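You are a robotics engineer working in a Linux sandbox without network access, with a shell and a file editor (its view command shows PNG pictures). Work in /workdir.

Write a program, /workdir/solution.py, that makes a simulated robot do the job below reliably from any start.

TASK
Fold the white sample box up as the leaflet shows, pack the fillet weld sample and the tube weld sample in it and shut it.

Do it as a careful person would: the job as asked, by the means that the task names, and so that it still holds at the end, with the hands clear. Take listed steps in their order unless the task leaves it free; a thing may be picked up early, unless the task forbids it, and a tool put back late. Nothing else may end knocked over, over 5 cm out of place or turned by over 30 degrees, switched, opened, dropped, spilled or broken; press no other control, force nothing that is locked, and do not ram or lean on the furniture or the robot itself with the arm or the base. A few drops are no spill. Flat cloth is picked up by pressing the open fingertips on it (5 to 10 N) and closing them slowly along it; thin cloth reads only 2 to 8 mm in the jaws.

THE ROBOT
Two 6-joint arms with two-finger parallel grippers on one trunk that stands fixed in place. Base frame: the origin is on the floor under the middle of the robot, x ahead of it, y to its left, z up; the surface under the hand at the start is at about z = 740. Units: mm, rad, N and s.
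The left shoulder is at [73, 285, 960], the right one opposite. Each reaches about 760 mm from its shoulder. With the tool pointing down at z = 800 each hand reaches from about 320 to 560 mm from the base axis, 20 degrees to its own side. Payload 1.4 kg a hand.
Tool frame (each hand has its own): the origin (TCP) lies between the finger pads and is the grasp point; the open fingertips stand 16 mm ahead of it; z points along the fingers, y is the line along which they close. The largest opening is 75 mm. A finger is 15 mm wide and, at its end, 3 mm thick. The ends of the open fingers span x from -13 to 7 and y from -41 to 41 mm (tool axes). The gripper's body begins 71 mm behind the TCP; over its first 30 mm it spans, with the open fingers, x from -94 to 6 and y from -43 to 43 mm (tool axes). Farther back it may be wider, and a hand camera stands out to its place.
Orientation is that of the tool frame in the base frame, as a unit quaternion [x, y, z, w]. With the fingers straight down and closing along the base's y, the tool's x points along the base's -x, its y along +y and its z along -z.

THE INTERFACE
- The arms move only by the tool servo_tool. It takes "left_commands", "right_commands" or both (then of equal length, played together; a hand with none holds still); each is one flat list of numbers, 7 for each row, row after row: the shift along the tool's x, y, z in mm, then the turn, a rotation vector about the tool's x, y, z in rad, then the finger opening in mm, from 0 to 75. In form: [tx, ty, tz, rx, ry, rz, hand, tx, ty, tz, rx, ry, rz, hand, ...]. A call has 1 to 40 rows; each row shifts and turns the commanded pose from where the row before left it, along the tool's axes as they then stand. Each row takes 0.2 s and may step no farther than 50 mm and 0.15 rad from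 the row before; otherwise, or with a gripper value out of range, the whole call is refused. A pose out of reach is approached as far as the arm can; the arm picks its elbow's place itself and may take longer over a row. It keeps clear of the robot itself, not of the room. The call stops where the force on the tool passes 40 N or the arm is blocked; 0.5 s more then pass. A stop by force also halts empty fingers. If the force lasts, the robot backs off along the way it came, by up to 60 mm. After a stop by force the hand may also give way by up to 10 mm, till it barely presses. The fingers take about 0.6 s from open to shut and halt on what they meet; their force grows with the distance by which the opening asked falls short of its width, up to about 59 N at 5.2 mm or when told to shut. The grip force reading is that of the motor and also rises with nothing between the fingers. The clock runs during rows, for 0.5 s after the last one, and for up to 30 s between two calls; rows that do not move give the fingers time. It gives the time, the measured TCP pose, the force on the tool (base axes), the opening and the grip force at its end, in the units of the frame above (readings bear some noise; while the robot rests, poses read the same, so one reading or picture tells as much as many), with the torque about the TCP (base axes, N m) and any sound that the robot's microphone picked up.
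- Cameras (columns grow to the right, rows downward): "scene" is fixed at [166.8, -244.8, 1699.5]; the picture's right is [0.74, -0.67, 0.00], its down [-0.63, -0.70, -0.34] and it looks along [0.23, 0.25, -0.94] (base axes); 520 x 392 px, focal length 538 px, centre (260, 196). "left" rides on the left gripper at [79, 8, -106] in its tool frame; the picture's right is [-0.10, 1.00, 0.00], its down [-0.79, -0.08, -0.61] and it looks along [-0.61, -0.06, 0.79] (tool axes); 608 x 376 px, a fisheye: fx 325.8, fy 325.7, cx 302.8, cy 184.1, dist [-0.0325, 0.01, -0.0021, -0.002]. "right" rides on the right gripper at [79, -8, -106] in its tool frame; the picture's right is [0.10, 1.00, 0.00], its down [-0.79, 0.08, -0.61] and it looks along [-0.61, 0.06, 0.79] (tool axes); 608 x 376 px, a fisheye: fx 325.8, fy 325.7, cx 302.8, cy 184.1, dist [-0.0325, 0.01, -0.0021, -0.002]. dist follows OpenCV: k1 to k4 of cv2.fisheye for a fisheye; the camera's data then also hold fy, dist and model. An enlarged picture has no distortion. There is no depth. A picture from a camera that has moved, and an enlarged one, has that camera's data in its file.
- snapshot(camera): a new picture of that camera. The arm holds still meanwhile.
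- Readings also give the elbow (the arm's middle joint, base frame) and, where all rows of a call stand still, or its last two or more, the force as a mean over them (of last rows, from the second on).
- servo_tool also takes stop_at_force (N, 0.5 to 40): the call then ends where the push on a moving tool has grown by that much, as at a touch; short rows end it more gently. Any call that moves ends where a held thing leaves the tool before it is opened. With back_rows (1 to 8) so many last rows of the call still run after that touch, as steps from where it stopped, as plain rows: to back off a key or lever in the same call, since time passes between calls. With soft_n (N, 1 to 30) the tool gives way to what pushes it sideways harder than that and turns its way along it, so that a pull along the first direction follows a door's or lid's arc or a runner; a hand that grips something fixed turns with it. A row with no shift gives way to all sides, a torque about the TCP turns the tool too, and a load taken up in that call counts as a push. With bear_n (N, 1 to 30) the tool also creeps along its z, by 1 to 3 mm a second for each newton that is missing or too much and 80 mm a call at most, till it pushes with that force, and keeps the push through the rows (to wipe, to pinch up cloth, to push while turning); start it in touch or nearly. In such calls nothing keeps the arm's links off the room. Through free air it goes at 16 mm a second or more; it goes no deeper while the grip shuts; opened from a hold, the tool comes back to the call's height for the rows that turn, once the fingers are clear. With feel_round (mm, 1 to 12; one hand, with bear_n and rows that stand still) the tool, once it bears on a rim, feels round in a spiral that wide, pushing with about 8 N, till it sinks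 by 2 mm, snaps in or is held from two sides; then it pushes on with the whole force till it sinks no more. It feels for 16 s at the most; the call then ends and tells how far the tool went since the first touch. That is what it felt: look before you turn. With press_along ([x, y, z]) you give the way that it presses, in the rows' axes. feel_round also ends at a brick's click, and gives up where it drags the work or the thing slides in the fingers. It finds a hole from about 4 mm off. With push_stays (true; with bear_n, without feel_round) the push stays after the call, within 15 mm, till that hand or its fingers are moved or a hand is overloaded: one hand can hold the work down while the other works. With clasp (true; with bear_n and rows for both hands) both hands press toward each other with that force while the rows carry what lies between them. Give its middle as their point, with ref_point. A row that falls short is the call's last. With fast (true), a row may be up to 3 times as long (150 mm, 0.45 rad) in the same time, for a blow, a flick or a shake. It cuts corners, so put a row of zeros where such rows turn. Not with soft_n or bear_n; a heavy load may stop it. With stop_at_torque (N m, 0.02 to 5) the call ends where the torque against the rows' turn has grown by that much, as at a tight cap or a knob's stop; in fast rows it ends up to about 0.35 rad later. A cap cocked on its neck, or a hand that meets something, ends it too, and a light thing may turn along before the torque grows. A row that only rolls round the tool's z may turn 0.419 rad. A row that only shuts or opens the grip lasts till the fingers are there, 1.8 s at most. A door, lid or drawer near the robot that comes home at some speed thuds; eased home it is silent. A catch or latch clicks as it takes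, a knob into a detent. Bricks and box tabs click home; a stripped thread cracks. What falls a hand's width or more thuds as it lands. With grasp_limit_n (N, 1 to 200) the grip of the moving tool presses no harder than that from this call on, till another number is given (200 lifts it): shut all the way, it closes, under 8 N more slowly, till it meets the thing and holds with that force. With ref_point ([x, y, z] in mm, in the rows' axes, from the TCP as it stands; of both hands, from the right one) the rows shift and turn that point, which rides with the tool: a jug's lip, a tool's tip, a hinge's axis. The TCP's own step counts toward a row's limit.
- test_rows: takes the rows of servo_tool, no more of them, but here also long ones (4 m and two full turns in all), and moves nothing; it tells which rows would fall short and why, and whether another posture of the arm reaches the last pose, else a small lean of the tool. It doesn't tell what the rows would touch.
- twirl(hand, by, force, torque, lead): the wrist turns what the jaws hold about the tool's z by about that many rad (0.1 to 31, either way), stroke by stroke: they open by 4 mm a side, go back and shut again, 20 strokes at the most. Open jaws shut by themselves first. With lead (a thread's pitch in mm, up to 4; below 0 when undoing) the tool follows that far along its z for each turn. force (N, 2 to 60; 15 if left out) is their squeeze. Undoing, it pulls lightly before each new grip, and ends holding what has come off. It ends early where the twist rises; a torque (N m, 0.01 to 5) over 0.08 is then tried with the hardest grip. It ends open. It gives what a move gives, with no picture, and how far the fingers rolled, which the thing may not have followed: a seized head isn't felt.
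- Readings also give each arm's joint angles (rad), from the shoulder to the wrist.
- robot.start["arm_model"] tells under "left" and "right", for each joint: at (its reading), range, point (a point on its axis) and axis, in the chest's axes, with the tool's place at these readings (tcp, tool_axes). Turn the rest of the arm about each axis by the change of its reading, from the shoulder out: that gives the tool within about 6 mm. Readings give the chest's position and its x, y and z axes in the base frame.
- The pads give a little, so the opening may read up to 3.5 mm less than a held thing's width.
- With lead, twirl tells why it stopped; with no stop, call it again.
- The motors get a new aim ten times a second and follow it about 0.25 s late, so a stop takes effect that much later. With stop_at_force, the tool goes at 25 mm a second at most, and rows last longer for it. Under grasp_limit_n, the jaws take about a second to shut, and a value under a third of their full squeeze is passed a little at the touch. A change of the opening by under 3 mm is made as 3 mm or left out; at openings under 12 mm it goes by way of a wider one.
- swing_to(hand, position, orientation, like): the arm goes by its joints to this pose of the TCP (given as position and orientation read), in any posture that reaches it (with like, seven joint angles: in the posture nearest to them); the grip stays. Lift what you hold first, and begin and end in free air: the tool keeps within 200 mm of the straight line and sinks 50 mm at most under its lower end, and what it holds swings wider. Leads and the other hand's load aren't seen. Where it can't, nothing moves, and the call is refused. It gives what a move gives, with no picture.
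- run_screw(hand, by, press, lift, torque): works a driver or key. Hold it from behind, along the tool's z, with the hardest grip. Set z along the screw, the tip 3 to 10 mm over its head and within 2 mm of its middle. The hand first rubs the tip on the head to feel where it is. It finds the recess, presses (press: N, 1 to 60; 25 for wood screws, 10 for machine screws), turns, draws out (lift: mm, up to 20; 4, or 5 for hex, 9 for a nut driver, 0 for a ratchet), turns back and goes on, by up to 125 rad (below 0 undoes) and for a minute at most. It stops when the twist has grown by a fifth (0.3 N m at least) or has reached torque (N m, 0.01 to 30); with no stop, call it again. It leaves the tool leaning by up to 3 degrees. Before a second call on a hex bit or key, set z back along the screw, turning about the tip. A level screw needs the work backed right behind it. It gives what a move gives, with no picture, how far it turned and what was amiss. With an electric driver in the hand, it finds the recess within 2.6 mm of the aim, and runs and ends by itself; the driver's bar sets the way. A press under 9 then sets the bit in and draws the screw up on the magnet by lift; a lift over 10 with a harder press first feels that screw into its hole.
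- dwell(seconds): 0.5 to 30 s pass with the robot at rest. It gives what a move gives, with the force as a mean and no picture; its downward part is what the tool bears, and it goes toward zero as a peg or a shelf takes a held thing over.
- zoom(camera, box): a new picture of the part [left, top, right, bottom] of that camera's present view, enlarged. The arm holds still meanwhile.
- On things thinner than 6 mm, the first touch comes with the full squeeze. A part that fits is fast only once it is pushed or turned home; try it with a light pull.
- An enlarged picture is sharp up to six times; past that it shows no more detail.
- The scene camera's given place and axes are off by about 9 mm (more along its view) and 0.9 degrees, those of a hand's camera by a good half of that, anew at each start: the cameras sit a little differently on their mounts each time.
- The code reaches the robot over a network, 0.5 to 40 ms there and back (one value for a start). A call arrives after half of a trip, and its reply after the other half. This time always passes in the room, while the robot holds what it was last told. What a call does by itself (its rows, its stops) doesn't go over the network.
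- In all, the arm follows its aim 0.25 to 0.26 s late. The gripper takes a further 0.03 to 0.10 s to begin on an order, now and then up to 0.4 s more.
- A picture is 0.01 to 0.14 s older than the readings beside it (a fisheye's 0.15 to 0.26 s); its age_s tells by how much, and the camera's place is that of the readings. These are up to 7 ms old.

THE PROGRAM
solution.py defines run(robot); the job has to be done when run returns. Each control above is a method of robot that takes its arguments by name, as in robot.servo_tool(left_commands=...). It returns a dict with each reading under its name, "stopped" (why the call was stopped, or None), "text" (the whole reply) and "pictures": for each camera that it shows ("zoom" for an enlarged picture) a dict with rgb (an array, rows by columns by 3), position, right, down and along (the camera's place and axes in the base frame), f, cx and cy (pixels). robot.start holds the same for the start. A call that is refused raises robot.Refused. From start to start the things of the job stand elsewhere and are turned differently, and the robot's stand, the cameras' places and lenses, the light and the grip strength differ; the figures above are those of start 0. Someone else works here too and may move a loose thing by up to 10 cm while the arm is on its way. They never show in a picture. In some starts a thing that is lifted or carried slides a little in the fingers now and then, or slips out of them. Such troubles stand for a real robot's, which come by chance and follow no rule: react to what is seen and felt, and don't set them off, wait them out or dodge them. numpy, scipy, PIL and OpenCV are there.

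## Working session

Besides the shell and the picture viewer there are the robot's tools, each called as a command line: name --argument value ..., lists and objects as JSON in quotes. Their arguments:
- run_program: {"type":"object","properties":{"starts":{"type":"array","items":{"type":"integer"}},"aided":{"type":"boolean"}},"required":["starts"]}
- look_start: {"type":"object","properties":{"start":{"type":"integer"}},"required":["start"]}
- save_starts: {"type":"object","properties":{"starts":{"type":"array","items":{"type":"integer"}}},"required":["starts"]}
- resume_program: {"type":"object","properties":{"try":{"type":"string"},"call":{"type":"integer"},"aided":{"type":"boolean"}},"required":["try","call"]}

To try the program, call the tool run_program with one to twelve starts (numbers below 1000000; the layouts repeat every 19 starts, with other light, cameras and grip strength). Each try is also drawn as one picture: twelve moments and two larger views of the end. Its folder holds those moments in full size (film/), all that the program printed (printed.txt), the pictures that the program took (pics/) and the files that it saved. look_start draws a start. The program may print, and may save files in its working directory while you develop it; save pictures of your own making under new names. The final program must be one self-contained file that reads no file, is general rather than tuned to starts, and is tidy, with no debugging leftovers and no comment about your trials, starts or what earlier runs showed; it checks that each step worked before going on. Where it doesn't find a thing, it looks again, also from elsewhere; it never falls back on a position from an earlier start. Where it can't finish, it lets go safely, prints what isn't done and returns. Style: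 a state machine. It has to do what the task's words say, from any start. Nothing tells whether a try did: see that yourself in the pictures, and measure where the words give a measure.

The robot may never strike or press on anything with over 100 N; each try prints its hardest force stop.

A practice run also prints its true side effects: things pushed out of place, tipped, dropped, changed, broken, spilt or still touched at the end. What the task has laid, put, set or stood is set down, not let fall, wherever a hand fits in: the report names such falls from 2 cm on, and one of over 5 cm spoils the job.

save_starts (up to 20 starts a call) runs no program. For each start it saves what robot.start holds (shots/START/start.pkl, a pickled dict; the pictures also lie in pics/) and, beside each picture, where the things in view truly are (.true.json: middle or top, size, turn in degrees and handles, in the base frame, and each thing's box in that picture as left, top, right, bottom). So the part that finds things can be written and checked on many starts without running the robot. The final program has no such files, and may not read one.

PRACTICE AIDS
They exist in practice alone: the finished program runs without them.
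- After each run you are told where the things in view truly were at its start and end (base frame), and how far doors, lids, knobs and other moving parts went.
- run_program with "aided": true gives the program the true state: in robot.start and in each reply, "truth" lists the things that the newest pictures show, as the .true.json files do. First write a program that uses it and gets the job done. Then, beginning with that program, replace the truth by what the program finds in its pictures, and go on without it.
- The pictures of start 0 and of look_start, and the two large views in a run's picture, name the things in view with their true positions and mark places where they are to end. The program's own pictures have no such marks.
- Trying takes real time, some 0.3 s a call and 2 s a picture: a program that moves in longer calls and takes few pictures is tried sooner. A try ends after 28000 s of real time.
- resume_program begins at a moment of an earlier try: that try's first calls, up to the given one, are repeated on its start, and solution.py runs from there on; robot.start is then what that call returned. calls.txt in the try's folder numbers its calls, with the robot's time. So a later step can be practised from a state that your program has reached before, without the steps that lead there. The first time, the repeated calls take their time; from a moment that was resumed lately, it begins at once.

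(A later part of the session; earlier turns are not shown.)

```bash
cd /workdir && cat src/dev.py && cat exp19.py && cat t66.py && sed -n 1,80p runs/133_start71/log.txt | cut -c1-220
```

```text
import pickle, time as _time
_f = open('log.txt', 'w')
np.set_printoptions(precision=1, suppress=True, linewidth=200)
X, Y = np.eye(3)[:2]
EARS = BACK_EARS + FRONT_EARS
def log(*a):
    print(*a, file=_f, flush=True)
def truth(reply):
    return {t['name'].replace('white sample box ', ''): t for t in reply.get('truth', [])}
TN={'side+':'right side','side-':'left side','back ear+':'right back ear','back ear-':'left back ear','front ear+':'right front ear','front ear-':'left front ear','front':'front wall','top':'wall top','inner':'inner wall','back':'back wall','lid':'lid','wing+':'right lid wing','wing-':'left lid wing','flap':'lid flap'}
SHORT={'side+':'S+','side-':'S-','back ear+':'be+','back ear-':'be-','front ear+':'fe+','front ear-':'fe-','front':'F','top':'T','inner':'I','back':'B','lid':'L','wing+':'w+','wing-':'w-','flap':'fl'}
def true_angles(reply):
    th = truth(reply)
    return {k: th[v]['now'] for k, v in TN.items() if v in th}
_last = {}
def angles(reply, full=False):
    b = truth(reply).get('white sample box', {}); A = true_angles(reply)
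    if b: A['box'] = (*b['centre'], b['yaw'], b['tilt'])
    out = ' '.join('%s=%s' % (SHORT.get(k, k), '%.0f' % v if k != 'box' else ','.join('%d' % u for u in v)) for k, v in A.items()
                   if (v != _last.get(k) if k == 'box' else abs(v - (0 if full else _last.get(k, 0))) > 0.9))
    for k, v in A.items():
        if k == 'box' or abs(v - _last.get(k, 0)) > 0.9: _last[k] = v
    return out
def state_of(w):
    d = {k: v for k, v in w.__dict__.items() if k not in ('rig', 'views', 'belief', 'table', 'loose', 'packed')}
    d.update(belief=dict(w.belief.__dict__), table=dict(w.table.__dict__), loose=[(KINDS.index(s.kind), s.T, s.score) for s in w.loose], packed=[(KINDS.index(s.kind), s.T) for s in w.packed])
    return copy.deepcopy(d)
def set_state(w, d):
    d = copy.deepcopy(d); w.belief.__dict__.update(d.pop('belief')); w.table.__dict__.update(d.pop('table', {}))
    for k in ('loose', 'packed'): d[k] = [Sample(KINDS[i], *T) for i, *T in d[k]]
    d.pop('fixed', 0); w.__dict__.update(d)
def errors(w, reply):
    b = truth(reply).get('white sample box')
    e = {k: w.angles[k] - v for k, v in true_angles(reply).items()}
    return ('err %s' % (w.belief.x[:3] * [1, 1, 57.3] - [*b['centre'][:2], b['yaw']]).round().astype(int) if b else 'box %s' % (w.belief.x[:3] * [1, 1, 57.3]).round()) + ''.join(
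        ' %s%+.0f' % (SHORT[k], v) for k, v in e.items() if abs(v) > 2.5 and w.doubt(k) < 2.5) + ''.join(' %s?' % SHORT[k] for k in w.unclear)
_look = World.look
def _l(w, name):
    rig = w.rig; before = state_of(w); before.pop('table'); snap = rig.snap; got = []
    rig.snap = lambda n: got.append(snap(n)) or got[0]
    t = _time.process_time()
    try: ok = _look(w, name)
    finally: del rig.snap
    pickle.dump(dict(cam=name, pic=got[0], at=dict(rig.at), width=dict(rig.width), truth=truth(rig.reply), state=before), open('d%03d_%s.pkl' % (rig.robot.n, name), 'wb'))
    log('  look', rig.robot.n, name[0], ('%.2f/%d' % (w.belief.share, w.belief.seen.sum()) if ok else 'FAIL'), errors(w, rig.reply), '%.0fs' % (_time.process_time() - t) * (_time.process_time() - t > 3))
    return ok
World.look = _l
_spot = World.spot
def _sp(w, name, survey=False):
    found = _spot(w, name, survey); th = {n: t for n, t in truth(w.rig.reply).items() if 'weld sample' in n}; out = ''
    for s in found:
        n = min(th, key=lambda n: np.linalg.norm(th[n]['centre'][:2] - s.T[:2, 3]), default=None)
        out += ' %s/%s %s %.0f' % (s.kind.name[:3], n[:3], (s.T[:2, 3] - th[n]['centre'][:2]).round().astype(int), (math.degrees(math.atan2(s.T[1, 0], s.T[0, 0])) - th[n]['yaw'] + 90) % 180 - 90) if n else ' %s %s' % (s.kind.name[:3], s.T[:2, 3].round())
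    if found: log('  look   spot', out, '| loose', len(w.loose))
    return found
World.spot = _sp
def felt(self, hand):
    """The force that the fingertips put on the world, from how far the joints are held off their command."""
    q = joints_for(hand, self.at[hand])[0]
    off = wrap(joints_for(hand, self.cmd[hand])[0] - q) - self.lead[hand]
    doubt = (LAG_HIGH - LAG_LOW) / 2
    return np.linalg.lstsq(tip_jacobian(hand, q) / (STIFFNESS * doubt)[:, None], off / doubt, rcond=None)[0]


def zoom(self, camera, box):
    self.reply = self.robot.zoom(camera=camera, box=[int(v) for v in box])
    return self.reply['pictures']['zoom']
Rig.felt, Rig.zoom = felt, zoom
def zoom_at(w, P, half=45):
    c = w.rig.scene_data
    d = np.asarray(P) - c['position']; u = c['cx'] + c['f'] * (d @ c['right']) / (d @ c['along']); v = c['cy'] + c['f'] * (d @ c['down']) / (d @ c['along'])
    half = half * c['f'] / np.linalg.norm(d)
    u = np.clip(u, half, 520 - half); v = np.clip(v, half * .75, 392 - half * .75)
    return w.rig.zoom('scene', [u - half, v - half * .75, u + half, v + half * .75])
def shot(w, P=(0, 0, 30), half=170):
    zoom_at(w, apply(w.box, P), half)
def sync(w):
    for k, v in true_angles(w.rig.reply).items(): w.expect(k, v, 1.0)
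class Rec:
    def __init__(self, robot, n=0):
        self.r, self.n, self.start, self.Refused, self.t = robot, n, robot.start, robot.Refused, 0
    def __getattr__(self, name):
        f = getattr(self.r, name)
        def call(**k):
            out = f(**k); self.n += 1; self.t = out.get('time_s', self.t)
            odd = [l for l in out['text'].split('\n') if not l.startswith(('time_s', 'left_', 'right_', 'chest', 'left joints allow', 'right joints allow', 'truth', 'picture', 'stops so far', 'head pan')) and l.strip()]
            if name not in ('snapshot', 'zoom', 'test_rows') and (out.get('stopped') or odd): log('   !! call', self.n, name, out.get('stopped'), '::', ' | '.join(odd)[:300])
            if name == 'test_rows' and 'would fall short' in out['text']: log('   ?? call', self.n, ' | '.join(l for l in out['text'].split('\n') if 'short' in l)[:260])
            return out
        return call
def key_of(state):
    return (state[0].__name__,) + tuple(getattr(t, 'name', None) or t.crease for t in state[1:])
def ckpt(task, name=None):
    c, w, rig = task.crew, task.world, task.rig
    d = dict(n=rig.robot.n, rig={k: v for k, v in rig.__dict__.items() if k not in ('robot', 'reply')}, hold=c.hold and vars(c.hold), crew=(c.worker, c.worked), made=c.made, w=state_of(w),
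             views={n: (dict(vars(v.cam)), v.read) for n, v in w.views.items()}, task={k: v for k, v in vars(task).items() if k not in ('crew', 'world', 'rig', 'tries', 'put_off', 'in_the_way')}, tries={key_of(k): v for k, v in task.tries.items()})
    pickle.dump(d, open('ck_%s.pkl' % (name or rig.robot.n), 'wb'))
def restore(robot, path):
    """path: 'run_start/call', e.g. '070_start3/120'"""
    import glob
    run, name = path.split('/')
    d = pickle.load(open(glob.glob('/workdir/runs/%s*/ck_%s.pkl' % (run, name))[0], 'rb'))
    rig = Rig.__new__(Rig); rig.__dict__.update(d['rig']); rig.robot = Rec(robot, d['n']); rig.reply = robot.start
    w = World(rig); set_state(w, d['w']); c = Crew(w); c.worker, c.worked = d['crew']; c.made.update({k: v for k, v in d.get('made', {}).items() if isinstance(k, str)}); task = Task(c); vars(task).update(d['task'])
    for n, (cam, read) in d['views'].items():
        k = Camera.__new__(Camera); vars(k).update(cam); w.views[n] = View(n, k, read)
    things = {getattr(t, 'name', None) or t.crease: t for t in EARS + SIDES + WINGS + [FRONT, TUCK]}
    for k, v in d['tries'].items():
        if hasattr(task, k[0]): task.tries[(getattr(task, k[0]),) + tuple(things[n] for n in k[1:])] = v
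    if d['hold']: c.hold = Hold(None, None, -23.0 * UP, 0.0); c.hold.__dict__.update(d['hold'])
    return task, c, w, rig
def begin(robot):
    rig = Rig(Rec(robot)); rig.scene_data = {k: v for k, v in robot.start['pictures']['scene'].items() if k != 'rgb'}; w = World(rig); c = Crew(w)
    return Task(c), c, w, rig
def tip(w, h, tag='', finger=0):
    rig = w.rig; R = w.box[:3, :3]
    log(tag, h[0], 'tip', apply(inv(w.box) @ w.tool(h), TIP + [0, finger * rig.width[h] / 2, -.5]), 'w %.0f' % rig.width[h], 'miss', (rig.miss(h) @ R).round().astype(int), 'felt', (rig.felt(h) @ R).round().astype(int), '|', angles(rig.reply))
def tell(c, s):
    T = s.ways[2].T; h = c.hold
    return '%s z%s x%s ' % (s.hand[0], (T[:3, 2] * 10).round().astype(int), (T[:3, 0] * 10).round().astype(int)) + ('hold %s z%s' % (apply(h.T, TIP)[:2].round().astype(int), (h.T[:3, 2] * 10).round().astype(int)) if h else '')
def guard(f):
    def run(robot):
        try: f(robot)
        except Exception:
            import traceback; log(traceback.format_exc()[-700:])
    return run
def wrap_method(cls, name, before=None, after=None):
    f = getattr(cls, name)
    def g(self, *a, **k):
        if before: before(self, *a)
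        r = f(self, *a, **k)
        if after: after(self, r, *a)
        return r
    setattr(cls, name, g)
VERBOSE, LOUD = [False], set()
wrap_method(Crew, 'drag', lambda c, p: log(' DRAG', p * [1, 1, 57.3]), lambda c, r, p: log('  ->', angles(c.rig.reply)))
wrap_method(Crew, 'shunt', lambda c, p: log(' SHUNT', p * [1, 1, 57.3]), lambda c, r, p: log('  ->', angles(c.rig.reply)))
wrap_method(Crew, 'perform', None, lambda c, r, h, ways: VERBOSE[0] and tip(c.world, h, '   .'))
wrap_method(Crew, 'together', None, lambda c, r, ways: VERBOSE[0] and [tip(c.world, h, '   &') for h in ways])
_prepare = Crew.prepare
def _pr(self, job):
    v, VERBOSE[0] = VERBOSE[0], False
    s = _prepare(self, job); log(' job', self.rig.robot.n, tell(self, s), 'margin %d' % job.margin * (job.margin > 0)); VERBOSE[0] = v
    return s
Crew.prepare = _pr
def _step(self, action, *things):
    name = action.__name__
    if name != 'inspect':
        ckpt(self); log('STATE', self.rig.robot.n, 't%d cpu%d' % (self.rig.robot.t, _time.process_time()), *key_of((action, *things)))
    VERBOSE[0] = name in LOUD or 'all' in LOUD
    try: action(*things)
    except Trouble as t:
        log(' TROUBLE', self.rig.robot.n, t); raise
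    finally: VERBOSE[0] = False
    if name == 'inspect':
        w = self.world
        log('  =', angles(self.rig.reply) if 'truth' in self.rig.reply else '', '| est', ' '.join('%s=%.0f' % (SHORT[k], v) for k, v in w.angles.items() if abs(v - _est.get(k, 0)) > 2)); _est.update(w.angles)
_est = {}
import functools
_depth = [0]
def _logged(f):
    @functools.wraps(f)
    def g(self, *things):
        if _depth[0]: return f(self, *things)
        _depth[0] += 1
        try: _step(self, functools.wraps(f)(lambda *t: f(self, *t)), *things)
        finally: _depth[0] -= 1
    return g
for _n in 'survey inspect fold fold_side square spread nudge turn_ear squash_ear roll_front pack raise_lid shut_lid check_lid'.split(): setattr(Task, _n, _logged(getattr(Task, _n)))
Task.step = lambda self, action, *things: action(*things)

def pad(c, h, way):
    return '%s' % (-c.lack(h, way)).round().astype(int)
wrap_method(Crew, 'creep', lambda c, h, way: log('   touch %.1f' % (apply(way.T, TIP)[2] - c.lack(h, way)[2]), 'off', pad(c, h, way)), lambda c, r, h, way: log('   crept', pad(c, h, way)))
_climb = Crew.climb
def _cl(crew, hand, ways):
    a = pad(crew, hand, ways[0]), angles(crew.rig.reply); n = crew.rig.robot.n; ok = _climb(crew, hand, ways)
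    log('   under:', *a, '| rise', crew.rig.robot.n - n, pad(crew, hand, ways[-1]), angles(crew.rig.reply), 'SLIP' * (not ok)); return ok
Crew.climb = _cl
def take_round(crew, hand, rise, up, press, back):
    if not crew.climb(hand, rise): return give_up(crew, hand, rise[-1])
    crew.perform(hand, up); n = crew.rig.robot.n
    if press: crew.press(hand, press, heading(*up[-2:]))
    log('   top', pad(crew, hand, up[-1]) if up else '', 'presses %d' % (crew.rig.robot.n - n) * bool(press), angles(crew.rig.reply)); crew.perform(hand, back)
    return True

def stepwise(c, cam='scene'):
    """play every stop on its own and log it"""
    perform = Crew.perform
    def one(self, h, ways, **k):
        if not VERBOSE[0]: return perform(self, h, ways, **k)
        for way in ways:
            VERBOSE[0] = False; perform(self, h, [way], **k); VERBOSE[0] = True
            log('   .', h[0], apply(inv(self.world.box) @ self.world.tool(h), TIP).round().astype(int), 'off', pad(self, h, way), 'push', way.push.round(), angles(self.rig.reply))
    Crew.perform = one
    prepare = Crew.prepare
    def pr(self, job):
        s = prepare(self, job); self.rig.snap(cam); log('   sees', angles(self.rig.reply, True)); return s
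    Crew.prepare = pr


def run(robot):
    LOUD.add('shut_lid')
    task, c, w, rig = begin(robot)
    why = task.run()
    ckpt(task, 'end')
    c.retire()
    log('END t%d cpu%d' % (rig.robot.t, _time.process_time()), why, angles(rig.reply, True))
import glob, re, sys
for f in sorted(glob.glob('/workdir/runs/1*_start*/log.txt')):
    if f.split('/')[3][:3] not in sys.argv[1].split(','): continue
    for b in re.split(r'(?m)^(?=STATE)', open(f).read()):
        if not re.match(r'STATE.*shut_lid', b): continue
        st = dict(B=90, L=0, fl=0); out = []; ands = []
        for l in b.split('\n'):
            for k, v in re.findall(r' (B|L|fl)=(-?\d+)', l.split('| est')[0]): st[k] = int(v)
            m = re.match(r'   & (\w) tip \[(.*?)\]', l)
            if m: ands.append((m[2].split(), dict(st)))
        for i in range(0, len(ands) - 5, 6):
            a = ands[i:i + 6]
            out.append(' '.join('%d/%d/%d' % (s['B'] + s['L'], s['fl'], float(p[2])) for p, s in a[1::2]))
        e = re.findall(r'look \d+ \w (\S+) (?:err|box) \[(.*?)\]', b.split(' job')[0])
        print(f.split('/')[3], e[-1][0] if e else '', re.sub(r'\s+', ' ', e[-1][1]) if e else '', '|', ' || '.join(out))
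S-=91 be-=94 fe+=90 F=90 T=84 I=95 B=9 L=-2 w+=90 w-=87 fl=67 box=459,-77,741,13,0
  look 782 s 0.93/100 err [-6  0  1] 
STATE 782 t1396 cpu0 shut_lid
  look 785 r 0.95/100 err [-6  0  1] 
  look 790 l 0.92/173 err [-4 -1  0] fl+3 
 job 791 l z[ 5 -5 -7] x[-9 -3 -4] hold [-25 -78] z[ 0  5 -8] 
   . l tip [ -0.7   9.2 149.2] w 0 miss [  0  -2 -22] felt [  6 -12 -12] | S+=91 be-=97 F=90 B=91 L=38 fl=73 box=460,-77,745,13,3
   . l tip [  0.7 119.1 188.1] w 0 miss [-1  5 -5] felt [ 1 -1 -1] | be-=94 B=65 L=22 w-=85 box=461,-77,741,13,0
  look 799 s 0.91/42 err [-5  0  0] fl-7 B? L? 
  look 800 l 0.83/150 err [-5  0  0] L+3 fl-7 
  = F=90 B=40 L=16 box=460,-77,741,13,0 | est S+=89 S-=91 be+=94 be-=94 fe+=90 fe-=90 F=90 T=84 I=95 B=39 L=19 w+=90 w-=87 fl=66
STATE 800 t1434 cpu6 spread side+
  look 804 r 0.65/174 err [-6  2  0] fl-7 
  look 809 l 0.90/93 err [-5 -1  0] 
 job 810 l z[ 5 -3 -8] x[ 2  9 -3] hold [  0 -78] z[ 0  5 -8] 
   . l tip [ 58.8   0.7 106.3] w 0 miss [ 0 -1  1] felt [0 0 1] | S+=89 be+=93 F=90
STATE 811 t1458 cpu7 spread side-
  look 814 l 0.91/143 err [-4 -2  0] 
 job 815 l z[-4 -3 -9] x[-1  9 -3] hold [  0 -78] z[ 0  5 -8] 
   . l tip [-59.7  21.5 112.2] w 0 miss [ 1  3 -5] felt [0 0 0] | S-=89 fe-=90
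STATE 816 t1466 cpu8 shut_lid
  look 822 r 0.93/102 err [-4 -3 -1] fl-7 
  look 827 l 0.81/78 err [-5 -2 -1] fl-7 
 job 828 l z[ 5 -6 -6] x[-9 -3 -3] hold [  0 -78] z[ 0  5 -8] 
   . l tip [ -2.7   3.9 130.4] w 0 miss [ 3  4 -3] felt [ 1 -1 -2] | B=90 L=50 w-=87
   . r tip [   0.6 -120.   113.6] w 0 miss [-1  1  0] felt [ 0  0 -1] | F=90
   . l tip [ -2.4  -6.7 107. ] w 0 miss [2 0 1] felt [ 1 -2 -2] | L=64
   . r tip [  1.1 -62.2  95.5] w 0 miss [-1 -6 -5] felt [0 2 0] | B=86 L=70 fl=103
   & l tip [-2.3 -9.1 99. ] w 0 miss [2 0 2] felt [ 1 -2 -3] | be-=89 L=74 fl=109 box=460,-76,741,13,0
   & r tip [  0.1 -62.4  83. ] w 0 miss [ 0 -6 -4] felt [ 0  2 -1] | 
   & l tip [ -2.1 -11.8  91.2] w 0 miss [ 2 -1  2] felt [ 0  0 -1] | L=78 fl=111
   & r tip [ -0.4 -63.9  72.6] w 0 miss [ 0 -6 -3] felt [ 1  2 -1] | 
   & l tip [ -2.  -14.4  75.2] w 0 miss [ 2 -1  6] felt [ 0 -1 -2] | B=87 L=87 w-=88 fl=92 box=460,-74,741,13,0
   & r tip [ -0.6 -69.8  71.6] w 0 miss [ 0 -6 -2] felt [0 2 0] | 
   . r tip [   1.5 -120.7  114.1] w 0 miss [-1  1  0] felt [ 0  0 -1] | 
   . l tip [ -2.3 -17.4  65.5] w 0 miss [ 2 -4 10] felt [ 1 -2 -3] | L=91 fl=89
   . l tip [  2.4 -25.8  76.4] w 0 miss [-2  4 -1] felt [-1  1  2] | 
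   . l tip [  2.3 -25.7  76. ] w 0 miss [-2  4 -1] felt [-1  2  1] | 
   . l tip [  2.  -27.   65.3] w 0 miss [-2  0 -3] felt [ 1 -2 -3] | 
   . l tip [  1.3 -27.4  64.5] w 0 miss [-1  1 -2] felt [ 0 -1 -2] | 
   . l tip [  1.9 -25.7 121.9] w 0 miss [-2 -1  1] felt [ 1 -1 -1] | 
  look 848 s 0.91/49 err [-6  0  0] be-+4 B? L? 
  look 849 l 0.91/120 err [-6  0  0] be++4 be-+4 L-4 B? 
  look 852 l 0.83/221 err [-5  0  0] be++4 be-+4 
  = be+=90 | est B=87 L=90 fl=88
STATE 852 t1535 cpu13 check_lid
  look 855 r 0.61/132 err [-6  1  0] be-+4 
  look 858 r 0.80/151 err [-5  0  0] be-+4 
END None S+=89 S-=89 be-=90 F=90 T=85 I=95 B=88 L=92 w-=88 fl=88
```

```bash
cd /workdir && cat src/g_crew.py
```

```text
# ---- Two hands at work: one holds the box, the other makes a stroke.

OTHER = {'left': 'right', 'right': 'left'}
STANDBY = {h: pose(aim(-UP, [0, 1, 0]), [290, 330 * SIDE[h], 950]) for h in HANDS}
LOOKOUTS = {h: [pose(about(CROSSWISE, -tilt) @ aim(-UP, CROSSWISE), (x, y * SIDE[h], z))
                for x, y, z, tilt in ((290, 330, 990, 0), (320, 130, 990, 0), (400, 260, 1060, 22))] for h in HANDS}
VIEW_DISTANCE = 125.0
HOLD_FORCE, DRAG_FORCE, TABLE_GRIP = 23.0, 8.0, 0.42
GUIDE_GAIN = np.array([0.12, 0.12, 0.35])  # N / mm
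EASY, DRAG_COST = 20.0, 5.0
BETWEEN_ARMS = np.array([380.0, 0.0])
PLACES = np.array([(x, y, math.radians(yaw)) for x in range(300, 501, 25) for y in range(-175, 246, 35)
                   for yaw in range(-60, 61, 15)])
STEPS = np.array([(x, y, math.radians(yaw)) for x in range(-60, 61, 15) for y in range(-60, 61, 20) for yaw in (-8, 0, 8)])
DRAG_SPOTS = [(0, 0, 0), (30, 40, 0.5), (-30, 40, 0.5), (30, -40, 0.5), (-30, -40, 0.5)]
ROLL = ['front', 'top', 'inner', 'front ear+', 'front ear-']
FINGER_END = np.array([(x, y, z) for z, back, thick in ((16, -13, 3.2), (-8, -24, 9), (-24, -39, 16)) for x in (back, 7)
                       for y in (0, thick)], float)


def finger_at(place, R, opening=0.0, finger=0):
    """The tool pose that puts the end of one finger's pad (finger 1 or -1, or 0 for between them) at a place."""
    return pose(R, place - R @ (TIP + [0, finger * opening / 2, -0.5]))


def against(place, normal, R, opening, finger, gap=0.0):
    """The tool pose at which a finger (0: both, shut), its end as high as a place, stands a gap off a steep plane there."""
    T = finger_at(place, R, opening, finger)
    hull = np.vstack([(FINGER_END + [0, opening / 2, 0]) * [1, s, 1] for s in ((finger,) if finger else (1, -1))])
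    away = normal * [1, 1, 0] / (1 - normal[2] ** 2)
    return pose(p=away * (gap - dot(apply(T, hull) - place, normal).min())) @ T


def holding_turns():
    """Orientations for a shut hand that presses down, and what each costs."""
    turns, costs = [], []
    for lean in (0, 18, 32, 45):
        for toward in np.arange(0, 360, 30) if lean else (0,):
            for roll in np.radians(np.arange(0, 360, 30)):
                turns.append(about(level(math.radians(toward)), lean) @ aim(-UP, level(roll)))
                costs.append((lean / 22) ** 2)
    return np.array(turns), np.array(costs)


HOLD_TURNS, HOLD_COSTS = holding_turns()


def hovering(T, height, along=0.4):
    """A pose drawn back till it is this much higher: straight up (along = 0), along its fingers (1) or in between."""
    back = (1 - along) * UP - along * T[..., :3, 2]
    T = T.copy()
    T[..., :3, 3] += back * height / back[..., 2:]
    return T


def hover(opening):
    """How high over a hold a hand comes and goes, and how far along its fingers."""
    return (50, 1.0) if opening else (70, 0.0)


def heading(way, later):
    return unit(apply(later.T, TIP) - apply(way.T, TIP))


def raised(hand, T, height):
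    """A pose lifted to a height over the table, and drawn toward the arm's root as far as its reach demands."""
    T = pose(p=(0, 0, max(0, TABLE + height - T[2, 3]))) @ T
    home = unit((ROOT * [1, SIDE[hand], 1] - T[:3, 3]) * [1, 1, 0])
    for _ in range(4):
        T = pose(p=home * max(0, 20 - joints_for(hand, T)[1])) @ T
    return T


def remoteness(places, place):
    """How far the box's ends move between places, roughly."""
    return np.linalg.norm((places - place) * [1, 1, 170], axis=-1)


def detours(hand, start, goal):
    """Poses to pass through between two others, the plainest first."""
    yield []
    pairs = [[raised(hand, T, height) for T in (start, goal)] for height in (130, 190, 260)]
    yield from pairs
    yield from ([a, STANDBY[hand], b] for a, b in pairs)
    ends = joints_for(hand, np.array([start, goal, STANDBY[hand]]))[0]
    dice = np.random.default_rng(0)
    for k in range(60):
        q = dice.dirichlet([1, 1, 0.7]) @ ends + dice.normal(0, [0.2, 0.15, 0.15, 0.25, 0.25, 0.5])
        middle = raised(hand, arm_at(hand, np.clip(q, JOINT_LOW + 0.3, JOINT_HIGH - 0.3))[0], 110)
        yield [pairs[0][0]] * (k % 2) + [middle] + [pairs[0][1]] * (k // 2 % 2)


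def joint_path(hand, stops):
    """Tool poses, a row apart, on the way by the joints from stop to stop."""
    q = []
    for a, b in zip(stops, stops[1:]):
        T = arm_at(hand, np.linspace(a, b, 9))[0]
        shift = np.linalg.norm(np.diff(T[:, :3, 3], axis=0), axis=1).max()
        turn = np.linalg.norm(rotvec(np.swapaxes(T[:-1, :3, :3], 1, 2) @ T[1:, :3, :3]), axis=1).max()
        q += list(np.linspace(a, b, 1 + math.ceil(8 * max(shift / 36, turn / 0.12, 1e-3)))[1:])
    return arm_at(hand, np.array(q))[0]


class Stroke:
    """One way of doing a move: a hand, a cost and phases, lists of stops in the box frame from above the work to clear of it."""

    def __init__(self, hand, cost, *phases):
        self.hand, self.cost, self.phases = hand, cost, phases
        self.ways = [way for phase in phases for way in phase]
        self.style = (hand, *np.round(self.ways[0].T[:3, :3].ravel(), 1))

    def twist(self, pivots):
        """The most that the stroke twists the box about each of these points (N mm)."""
        tips, pushes = np.array([apply(way.T, way.point) for way in self.ways]), np.array([way.push for way in self.ways])
        return np.abs(cross(tips - pivots[:, None], pushes)[..., 2]).max(1)


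class Holds:
    """Tool poses in the box frame at which a hand could hold the box, with their costs.

    The hand comes with its fingers this far open, shuts them and pushes; the panels that it touches are no obstacles.
    It must also have room when it is shifted by any of its later moves."""

    def __init__(self, T, cost, push, opening=0.0, touched=()):
        self.T, self.cost, self.push, self.opening, self.touched = np.array(T), np.array(cost), push, opening, list(touched)
        self.later = []


def pressing(spots, push=-HOLD_FORCE * UP, height=CARD + 1, turns=slice(None)):
    """Shut fingertips on the card at one of these spots (x, y, cost)."""
    T = [pose(R, (x, y, height) - R @ TIP) for x, y, _ in spots for R in HOLD_TURNS[turns]]
    return Holds(T, [spot[2] + cost for spot in spots for cost in HOLD_COSTS[turns]], push, 0.0, ROLL * (height > 20))


def pinching(angles, walls, alongs, force):
    """The fingers on both faces of one of these standing walls, at one of these places along it."""
    frames, T, costs = panel_poses(angles), [], []
    for wall, finger, along, (slant, cost) in itertools.product(walls, (1, -1), alongs,
                                                                both_ways((14, 0.5), (28, 1.5), (42, 3.5))):
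        point, axis = (np.array([*v, 0.0]) for v in PANELS[wall][1:3])
        out = cross(UP, axis)
        place = point + 38 * out + along * np.abs(axis) + 3.3 * (wall == 'front') * UP
        T.append(frames[wall] @ finger_at(place, about(UP, slant) @ aim(-out, finger * UP)))
        costs.append(cost + abs(along - alongs[0]) / 60)
    return Holds(T, costs, -force * UP, 44.0, list(walls) + ROLL * ('front' in walls))


class Job:
    """Strokes that would each do a move, the ways to hold the box meanwhile, the panels touched and the angles passed.

    A touchy job fails if the box turns under the hold."""

    def __init__(self, strokes, holds, worked, sweep=(), touchy=False):
        self.strokes, self.holds, self.worked, self.sweep, self.touchy = strokes, holds, worked, sweep, touchy
        self.margin, self.refused = 0.0, []
        work = np.mean([stroke.ways[len(stroke.ways) // 2].T[:2, 3] for stroke in strokes], 0)
        self.place = np.array([*(BETWEEN_ARMS - (work + holds.T[:, :2, 3].mean(0)) / 2), 0.0])


class Hold:
    """A hand that holds the box down; T is its true pose in the box frame, anchor its readings there."""

    def __init__(self, hand, T, push, opening):
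        self.hand, self.T, self.push, self.opening, self.anchor = hand, T, push, opening, None

    def over(self, height=None):
        usual, along = hover(self.opening)
        return hovering(self.T, height or usual, along)


class Crew:
    """Both hands at work on the box: one holds it down while the other makes strokes."""

    def __init__(self, world):
        self.world, self.rig = world, world.rig
        self.hold, self.worker, self.worked, self.made = None, 'right', [], collections.defaultdict(list)

    def poses(self, hand, ways):
        B = self.world.box
        return Poses(self.world, hand, B @ np.array([w.T for w in ways]), np.array([w.opening for w in ways], float),
                     np.array([w.push for w in ways]) @ B[:3, :3].T, np.array([w.point for w in ways]))

    def readings(self, hand, ways):
        B = self.world.box
        return [Way(self.world.reading_for(hand, B @ w.T), w.opening, B[:3, :3] @ w.push, w.pace, w.point) for w in ways]

    def card(self, but=(), **changes):
        """Points on the standing panels and on what is packed."""
        world = self.world
        return apply(world.box,
                     np.vstack([card_points({**world.angles, **changes}, but)] + [thing.points() for thing in world.packed]))

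    def price(self, job, stroke):
        """A stroke's cost; one that was made before gives way to others."""
        return stroke.cost + 5 * sum(style == stroke.style for style, _ in self.made[job.worked[0]])

    def swept(self, job):
        """Points that the card passes in a job, in the box frame."""
        points = np.vstack([self.card(job.holds.touched, **angles) for angles in [{}, *job.sweep]])
        return apply(inv(self.world.box), points[np.unique(points.round(), axis=0, return_index=True)[1]])

    def place_cost(self, job, places, swept):
        """The cost of doing a job with the box at these places: near the robot's platform, or where it was often tried."""
        tried = sum(remoteness(places, place) < 45 for _, place in self.made[job.worked[0]])
        cramped = np.array([tightness(platform_gap(apply(box_pose(place), swept)) + 5) for place in places])
        return 6 * np.maximum(tried - 1, 0) + cramped

    def free_holds(self, hand, holds, card):
        """The holds that are free of everything but the other hand: box poses, Poses, costs."""
        T, cost = holds.T, holds.cost + 6
        if self.hold and self.hold.hand == hand and np.array_equal(self.hold.push, holds.push):
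            cost = cost - 6 * (np.abs(T - self.hold.T).max((1, 2)) < 1e-6)
        poses = Poses(self.world, hand, self.world.box @ T, holds.opening / 2, self.world.box[:3, :3] @ holds.push)
        poses.room = np.minimum.reduce([poses.room, self.world.table.depth(poses.T[:, :3, :3] @ TIP + poses.T[:, :3, 3]) - 25,
                                        3 * arm_room(self.world, hand, hovering(poses.T, *hover(holds.opening)))])
        keep = np.argsort(cost + tightness(poses.room))[:min(700, np.sum(poses.room > 0))]
        poses = poses.pick(keep)
        poses.room = np.minimum.reduce([poses.room, poses.gap_to(card, 4), poses.gap_to(self.world.clutter)])
        for shift in holds.later:
            poses.room = np.minimum(poses.room,
                                    Poses(self.world, hand, self.world.box @ pose(p=shift) @ T[keep], 0.0, NO_PUSH).room + 4)
        free = poses.room > 0
        return T[keep][free], poses.pick(free), cost[keep][free]

    def choose(self, job):
        """The cost of the roomiest stroke for a job, the stroke, and a hold to go with it."""
        card, swept = self.card(job.worked), self.swept(job)
        ranked, here = [], self.place_cost(job, self.world.belief.x[None, BOX], swept)[0]
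        for stroke in job.strokes:
            poses = self.poses(stroke.hand, stroke.ways)
            room = poses.room.min()
            if room > 0:
                room = min(room, poses.gap_to(card, 8).min(), poses.gap_to(self.world.clutter).min())
            if room > 0:
                ranked.append((here + self.price(job, stroke) + tightness(room, job.margin), stroke, poses))
        best, holds = (np.inf, None, None), {}
        for own, stroke, poses in sorted(ranked, key=lambda entry: entry[0])[:14]:
            if own >= best[0]:
                break
            hand = OTHER[stroke.hand]
            if hand not in holds:
                holds[hand] = self.free_holds(hand, job.holds, apply(self.world.box, swept))
            T, held, cost = holds[hand]
            if len(T):
                twist = (stroke.twist(T[:, :3, 3]) / 220) ** 2
                room = np.minimum(held.room, held.gap_from(poses))
                total = own + cost + twist + job.touchy * twist ** 2 + tightness(room, job.margin)
                for style, refused in job.refused:
                    apart = np.linalg.norm((T - refused) * [60, 60, 60, 1], axis=(1, 2))
                    total += (4 + 12 * (style == stroke.style)) * np.exp(-apart / 80)
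                if total.min() < best[0]:
                    best = (total.min(), stroke, Hold(hand, T[total.argmin()], job.holds.push, job.holds.opening))
        return best

    def better_place(self, job, to_beat):
        """The place (x, y, turn) for the box that makes most room for a job, or None if none beats a cost."""
        world, home = self.world, self.world.belief.x[BOX].copy()
        if self.standing_walls():
            places = np.vstack([PLACES, home + STEPS])
        else:
            places = np.vstack([PLACES[PLACES[:, 2] == 0] + [0, 0, home[2]], home + STEPS[STEPS[:, 2] == 0]])
        effort = DRAG_COST + remoteness(places, home) / 40 + world.slide_cost(places)
        places, effort = places[np.isfinite(effort)], effort[np.isfinite(effort)]
        boxes, own = np.array([box_pose(place) for place in places]).reshape(-1, 1, 4, 4), np.full(len(places), np.inf)
        for stroke in job.strokes:
            T = boxes @ np.array([w.T for w in stroke.ways[::3]])
            room = arm_room(world, stroke.hand, T.reshape(-1, 4, 4)).reshape(T.shape[:2]).min(1)
            own = np.minimum(own, self.price(job, stroke) + tightness(room))
        own += self.place_cost(job, places, self.swept(job)[::5])
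        hope = own + effort + remoteness(places, job.place) / 15
        best, tried = (to_beat, None), np.array([home])
        for k in np.argsort(hope):
            if len(tried) > (12 if best[0] < 35 else 30):
                break
            if own[k] + effort[k] + 6 < best[0] and remoteness(tried, places[k]).min() > 35:
                tried = np.vstack([tried, places[k]])
                world.belief.x[BOX] = places[k]
                best = min(best, (self.choose(job)[0] + effort[k], places[k]), key=lambda entry: entry[0])
        world.belief.x[BOX] = home
        return best[1]

    def standing_walls(self):
        return [name for name in ('side+', 'side-', 'front') if self.world.angles[name] > 70]

    def shunt(self, place):
        """Slides and turns the box over the table by a standing wall."""
        world, home, best = self.world, self.world.belief.x[BOX].copy(), (np.inf, None)
< truncated lines 290-340 >
...d.hand)[:3, 3]
        way = world.reading_for(hand, pose(p=shift) @ world.tool(hand))
        pull = DRAG_FORCE * (TABLE_GRIP * unit(shift) - UP)
        self.rig.move(hand, Way(hold.anchor, 0.0, pull), Way(way, 0.0, pull, 12), rest=2)
        lack = np.clip(self.rig.miss(hand) @ unit(shift), 0, 30)
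        self.rig.move(hand, Way(way, 0.0, pull + 0.12 * lack * unit(shift)), rest=3)
        hold.anchor = self.rig.at[hand].copy()
        world.belief.x[:2] += (world.tool(hand)[:3, 3] - start)[:2]
        world.nudged(8.0, 5.0)
        self.let_go()
        self.inspect(hand)

    def release(self):
        if self.hold:
            self.withdraw(OTHER[self.hold.hand])
            self.let_go()

    def nearer_hand(self):
        return min(HANDS, key=lambda hand: np.linalg.norm(self.world.box[:3, 3] - STANDBY[hand][:3, 3]))

    def standing(self, hand):
        return Poses(self.world, hand, self.world.tool(hand, self.rig.goal[hand])[None], self.rig.opening[hand],
                     self.rig.push[hand])

    def route(self, hand, goal, opening, escape=False):
        """The roomiest of a few ways through free air to a true pose: how much room it lacks, and its rows.

        An escape pays no heed to the card round the hand."""
        start, other = self.world.tool(hand, self.rig.goal[hand]), self.standing(OTHER[hand])
        card, foot, tight, asked = self.card()[:0 if escape else None], foot_error(hand, self.world.belief.x), [], 0
        for via in itertools.islice(detours(hand, start, goal), 3 * escape, None):
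            stops, stretch = joints_for(hand, inv(foot) @ np.array([start] + via + [goal]))
            if stretch[1:].min() < 0:
                continue
            path = foot @ joint_path(hand, stops)
            poses = Poses(self.world, hand, path,
                          np.maximum(opening, self.rig.opening[hand] * (np.arange(len(path)) < 5)), NO_PUSH)
            room = np.minimum.reduce([poses.room, poses.gap_to(card), poses.gap_to(self.world.clutter), poses.gap_from(other) + 6,
                                      poses.true[:, :, 2].min(1) - TABLE])
            lack = (np.minimum(min(room[0], room[-1]) - 1, 18) - room).max()
            rows = [Way(T, opening) for T in arm_at(hand, poses.q)[0]]
            leaving = np.logical_and.accumulate(room <= 0)
            if np.any(room <= leaving * max(room[0] - 3, -15)) or not in_reach(hand, rows):
                continue
            if lack > 0 or leaving[0]:
                tight.append((max(lack, 0) - room[leaving].sum(), rows))
            elif (asked := asked + 1) < 10 and self.rig.could_play({hand: rows}):
                return 0.0, rows
        tight.sort(key=lambda entry: entry[0])
        return next((entry for entry in tight[:6] if self.rig.could_play({hand: entry[1]})), (np.inf, None))

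    def travel(self, hand, goal, opening):
        lack, rows = self.route(hand, goal, opening)
        if lack > 0 and not self.hold and goal is not STANDBY[hand]:
            self.withdraw(OTHER[hand])
            lack, rows = self.route(hand, goal, opening)
        if rows is None and goal is STANDBY[hand]:
            rows = self.route(hand, goal, opening, escape=True)[1]
        if rows is None:
            raise NoWay(f'no free way for the {hand} hand')
        self.follow(hand, rows)

    def follow(self, hand, rows):
        stop = self.rig.play({hand: rows}, rest=2)
        if stop:
            raise Trouble(f'the {hand} hand was stopped on its way: {stop}')

    def withdraw(self, hand):
        if np.linalg.norm(self.world.tool(hand)[:3, 3] - STANDBY[hand][:3, 3]) > 25:
            self.travel(hand, STANDBY[hand], self.rig.opening[hand])

    def vantage(self, hand, target, creases, eyes):
        """The pose that shows a point and these creases best, from another place than any of these; None if there is none."""
        world = self.world
        T = np.array([pose(R, target - VIEW_DISTANCE * R[:, 2]) for R in HOLD_TURNS])
        poses = Poses(world, hand, T, self.rig.opening[hand], NO_PUSH)
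        cost = HOLD_COSTS / 2 + np.abs(poses.q - self.rig.joints[hand]).max(1) + tightness(poses.room)
        poses, cost = poses.pick(np.argsort(cost)[:200]), np.sort(cost)[:200]
        cost += tightness(np.minimum.reduce([poses.gap_to(self.card()), poses.gap_to(world.clutter),
                                             poses.gap_from(self.standing(OTHER[hand]))]))
        lenses, tried, best = poses.T[:, :3, :3] @ LENS + poses.T[:, :3, 3], [], (np.inf, None)
        for k in np.argsort(cost)[:np.isfinite(cost).sum()]:
            if len(tried) < 24 and all(np.linalg.norm(lenses[k] - eye) > gap for group, gap in ((eyes, 80), (tried, 45))
                                       for eye in group):
                tried.append(lenses[k])
                best = min(best, (cost[k] - 4 * world.clarity(hand, poses.T[k], creases), poses.T[k]), key=lambda entry: entry[0])
        return best[1]

    def looks(self, hand, target=None, here=True):
        """Looks from where a hand is, then from one side after another, at a point or else at what is unclear of the box.

        Yields whether the box showed."""
        world, eyes = self.world, []
        if here:
            eyes.append(apply(world.tool(hand), LENS))
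            yield world.look(hand)
        for _ in range(3):
            creases, frames = world.unclear, panel_poses(world.angles)
            middle = np.mean([apply(frames[name], PANEL_POINTS[name]).mean(0) for name in creases or ['base']], 0)
            T = self.vantage(hand, apply(world.box, middle) if target is None else target, creases, eyes)
            if T is None:
                return
            eyes.append(apply(T, LENS))
            rows = self.route(hand, T, self.rig.opening[hand])[1]
            if rows:
                self.follow(hand, rows)
                yield world.look(hand)

    def inspect(self, hand):
        """Looks at the box till its place and its creases are clear, with the other hand too if need be."""
        world, shown = self.world, False
        for here in (True, False):
            if not here:
                self.release()
                self.withdraw(hand)
                hand = OTHER[hand]
            for fits in self.looks(hand, here=here):
                shown |= fits
                if shown and not world.unclear:
                    return
        if not shown:
            world.found = False
            raise Trouble('the box is not where it was')
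        for crease in world.unclear:
            world.expect(crease, world.angles[crease], 2.4)

    def approach(self, hand, T, opening):
        """Brings a hand to a pose in the box frame; False if the box turns out not to be as it was thought to be."""
        world, hold = self.world, self.hold
        before = world.belief.x[:17].copy()
        self.travel(hand, world.box @ T, opening)
        there = self.rig.goal[hand]
        self.inspect(hand)
        moved, bent = remoteness(world.belief.x[BOX], before[BOX]), np.abs(world.belief.x[ANGLES] - before[ANGLES]).max()
        if moved > 25 or bent > 12 or self.hold is not hold:
            return False
        if self.rig.goal[hand] is not there:
            self.travel(hand, world.box @ T, opening)
        return True

    def take_hold(self, hold):
        """False if the box has moved meanwhile."""
        hand, world, rig = hold.hand, self.world, self.rig
        self.withdraw(OTHER[hand])
        if not self.approach(hand, hold.over(), hold.opening):
            return False
        if hold.opening:
            self.perform(hand, [Way(hold.T, hold.opening, pace=12), Way(hold.T, 0.0, pace=6)], rest=3)
        else:
            self.perform(hand, [Way(hold.over(8), 0.0, pace=20), Way(hold.T, 0.0, -3 * UP, 4)])
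        hold.anchor, self.hold = rig.at[hand].copy(), hold
        rig.move(hand, Way(hold.anchor, 0.0, world.box[:3, :3] @ hold.push))
        world.nudged(2.0, 0.8)
        return True

    def let_go(self):
        if self.hold:
            hold, self.hold = self.hold, None
            self.rig.move(hold.hand, Way(hold.anchor, 0.0), Way(hold.anchor, hold.opening, pace=6), *self.readings(
                hold.hand, [Way(hold.over(8), pace=4), Way(hold.over(), pace=20)]))
            self.world.nudged(2.0, 0.8)

    def back_off(self):
        """After a mishap: lifts the free hand clear of the box, then the one that holds it."""
        world, rig, hold = self.world, self.rig, self.hold
        self.hold = None
        if hold and in_reach(hold.hand, [Way(rig.at[hold.hand])]):
            rig.play({hold.hand: [Way(rig.at[hold.hand], 0.0, -10 * UP)] * 3})
        for hand in sorted(HANDS, key=lambda h: bool(hold) and h == hold.hand):
            T, opening = world.tool(hand), max(rig.width[hand], 24.0 * (rig.width[hand] > 1.5))
            rise = min(TABLE + 120 - T[2, 3], 90.0)
            for along in (0.4, 1.0, 0.0) if rise > 0 else ():
                rows = rig.track(hand, [Way(rig.at[hand], opening, pace=8),
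                                        Way(world.reading_for(hand, hovering(T, rise, along)), pace=10)])
                if in_reach(hand, rows) and rig.could_play({hand: rows}) and not rig.play({hand: rows}):
                    break
            rows = self.route(hand, STANDBY[hand], opening)[1] if hold and hand != hold.hand else None
            if rows:
                rig.play({hand: rows})
        world.nudged(10.0, 4.0)
        for crease in self.worked:
            world.bent(crease, 20.0)
        self.worked = []

    def retire(self):
        """Lets go of the box and takes both hands away from it."""
        for _ in range(3):
            try:
                self.release()
                for hand in HANDS:
                    self.withdraw(hand)
                return
            except Trouble:
                self.back_off()

    def arrange(self, job):
        """Chooses a stroke, and has the box placed and held for it; None if the box has moved meanwhile."""
        cost, stroke, hold = self.choose(job)
        for _ in range(4):
            place = self.better_place(job, cost) if cost > EASY else None
            if place is None:
                break
            self.shunt(place) if self.standing_walls() else self.drag(place)
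            cost, stroke, hold = self.choose(job)
        if stroke is None:
            raise NoRoom(f'no room to work on the {job.worked[0]}')
        kept = self.hold and hold.hand == self.hold.hand and np.array_equal(hold.T, self.hold.T)
        if kept and np.linalg.norm(self.lack(hold.hand, hold)[:2]) < 14:
            return stroke
        self.release()
        return stroke if self.take_hold(hold) else None

    def prepare(self, job):
        """Brings a hand to the first stop of a stroke that the robot itself finds clear."""
        self.worked = []
        for _ in range(5):
            with contextlib.suppress(NoWay):
                stroke = self.arrange(job)
                if not stroke or not self.approach(stroke.hand, stroke.ways[0].T, stroke.ways[0].opening):
                    continue
                rows = self.rig.track(stroke.hand, self.readings(stroke.hand, stroke.ways))
                if in_reach(stroke.hand, rows, 3.0) and self.rig.could_play(self.with_hold(stroke.hand, rows)):
                    self.worker, self.worked = stroke.hand, job.worked
                    self.made[job.worked[0]].append((stroke.style, self.world.belief.x[BOX].copy()))
                    self.world.nudged(4.0, 1.5)
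                    return stroke
                job.refused.append((stroke.style, self.hold.T))
            job.margin += 7
        raise Trouble(f'the arms have no room at the {job.worked[0]}')

    def with_hold(self, hand, rows):
        """A hand's rows together with those in which the holding hand leans against its push."""
        if not self.hold or self.hold.hand == hand:
            return {hand: rows}
        push = self.world.box[:3, :3] @ self.hold.push
        return {hand: rows, self.hold.hand: [Way(self.hold.anchor, 0.0, push - 0.7 * row.push * [1, 1, 0]) for row in rows]}

    def perform(self, hand, ways, **options):
        """Plays stops given in the box frame."""
        stop = ways and self.rig.play(self.with_hold(hand, self.rig.track(hand, self.readings(hand, ways))), **options)
        if stop and stop != 'out of reach':
            raise Trouble(f'the {hand} hand was stopped at its work: {stop}')

    def together(self, ways):
        """Brings both hands to their stops at the same time."""
        stop = self.rig.play({hand: self.rig.track(hand, self.readings(hand, [way])) for hand, way in ways.items()})
        if stop:
            raise Trouble(f'the hands were stopped at their work: {stop}')

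    def lack(self, hand, way):
        """How far the fingertips are from a stop, in the box frame."""
        return apply(way.T, TIP) - apply(inv(self.world.box) @ self.world.tool(hand), TIP)

    def creep(self, hand, way, within=2.5):
        """Slides the fingertips over the table to a stop by force alone: a command far ahead of them would dig them in."""
        ahead = unit(way.push * [1, 1, 0])
        for extra in np.arange(0, 3, 0.6):
            short = max(0.0, self.lack(hand, way) @ ahead - 1.5)
            self.perform(hand, [way.changed(-short * ahead, extra * (ahead + 0.3 * UP))])
            if self.lack(hand, way) @ ahead < within:
                break

    def climb(self, hand, ways):
        """Takes a flap's edge along these stops, pushing harder along its arc where it lags; False if it slips off."""
        extra = 0.0
        for last, way in zip(ways, ways[1:]):
            ahead = heading(last, way)
            for _ in range(3):
                self.perform(hand, [way.changed(push=extra * ahead)])
                lack = self.lack(hand, way)
                if np.linalg.norm(cross(lack, ahead)) > 20:
                    return False
                extra = np.clip(extra + 0.25 * lack @ ahead, -2, 5)
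                if lack @ ahead < 6:
                    break
        return True

    def press(self, hand, ways, ahead):
        """Dwells at stops of growing force till the fingertips are as far ahead as they should be."""
        for way in ways:
            self.perform(hand, [way], rest=3)
            if self.lack(hand, way) @ ahead < 1:
                break

    def guide(self, hand, ways, within=6.0, most=5.0):
        """Plays stops one by one, pushing harder toward each till the fingertips are there; returns what the last one lacks."""
        extra = lack = np.zeros(3)
        for way in ways:
            for _ in range(3):
                self.perform(hand, [way.changed(push=extra)])
                lack = self.lack(hand, way)
                extra = np.clip(extra + lack * GUIDE_GAIN, -most, most)
                if np.linalg.norm(lack) < within:
                    break
        return lack
```

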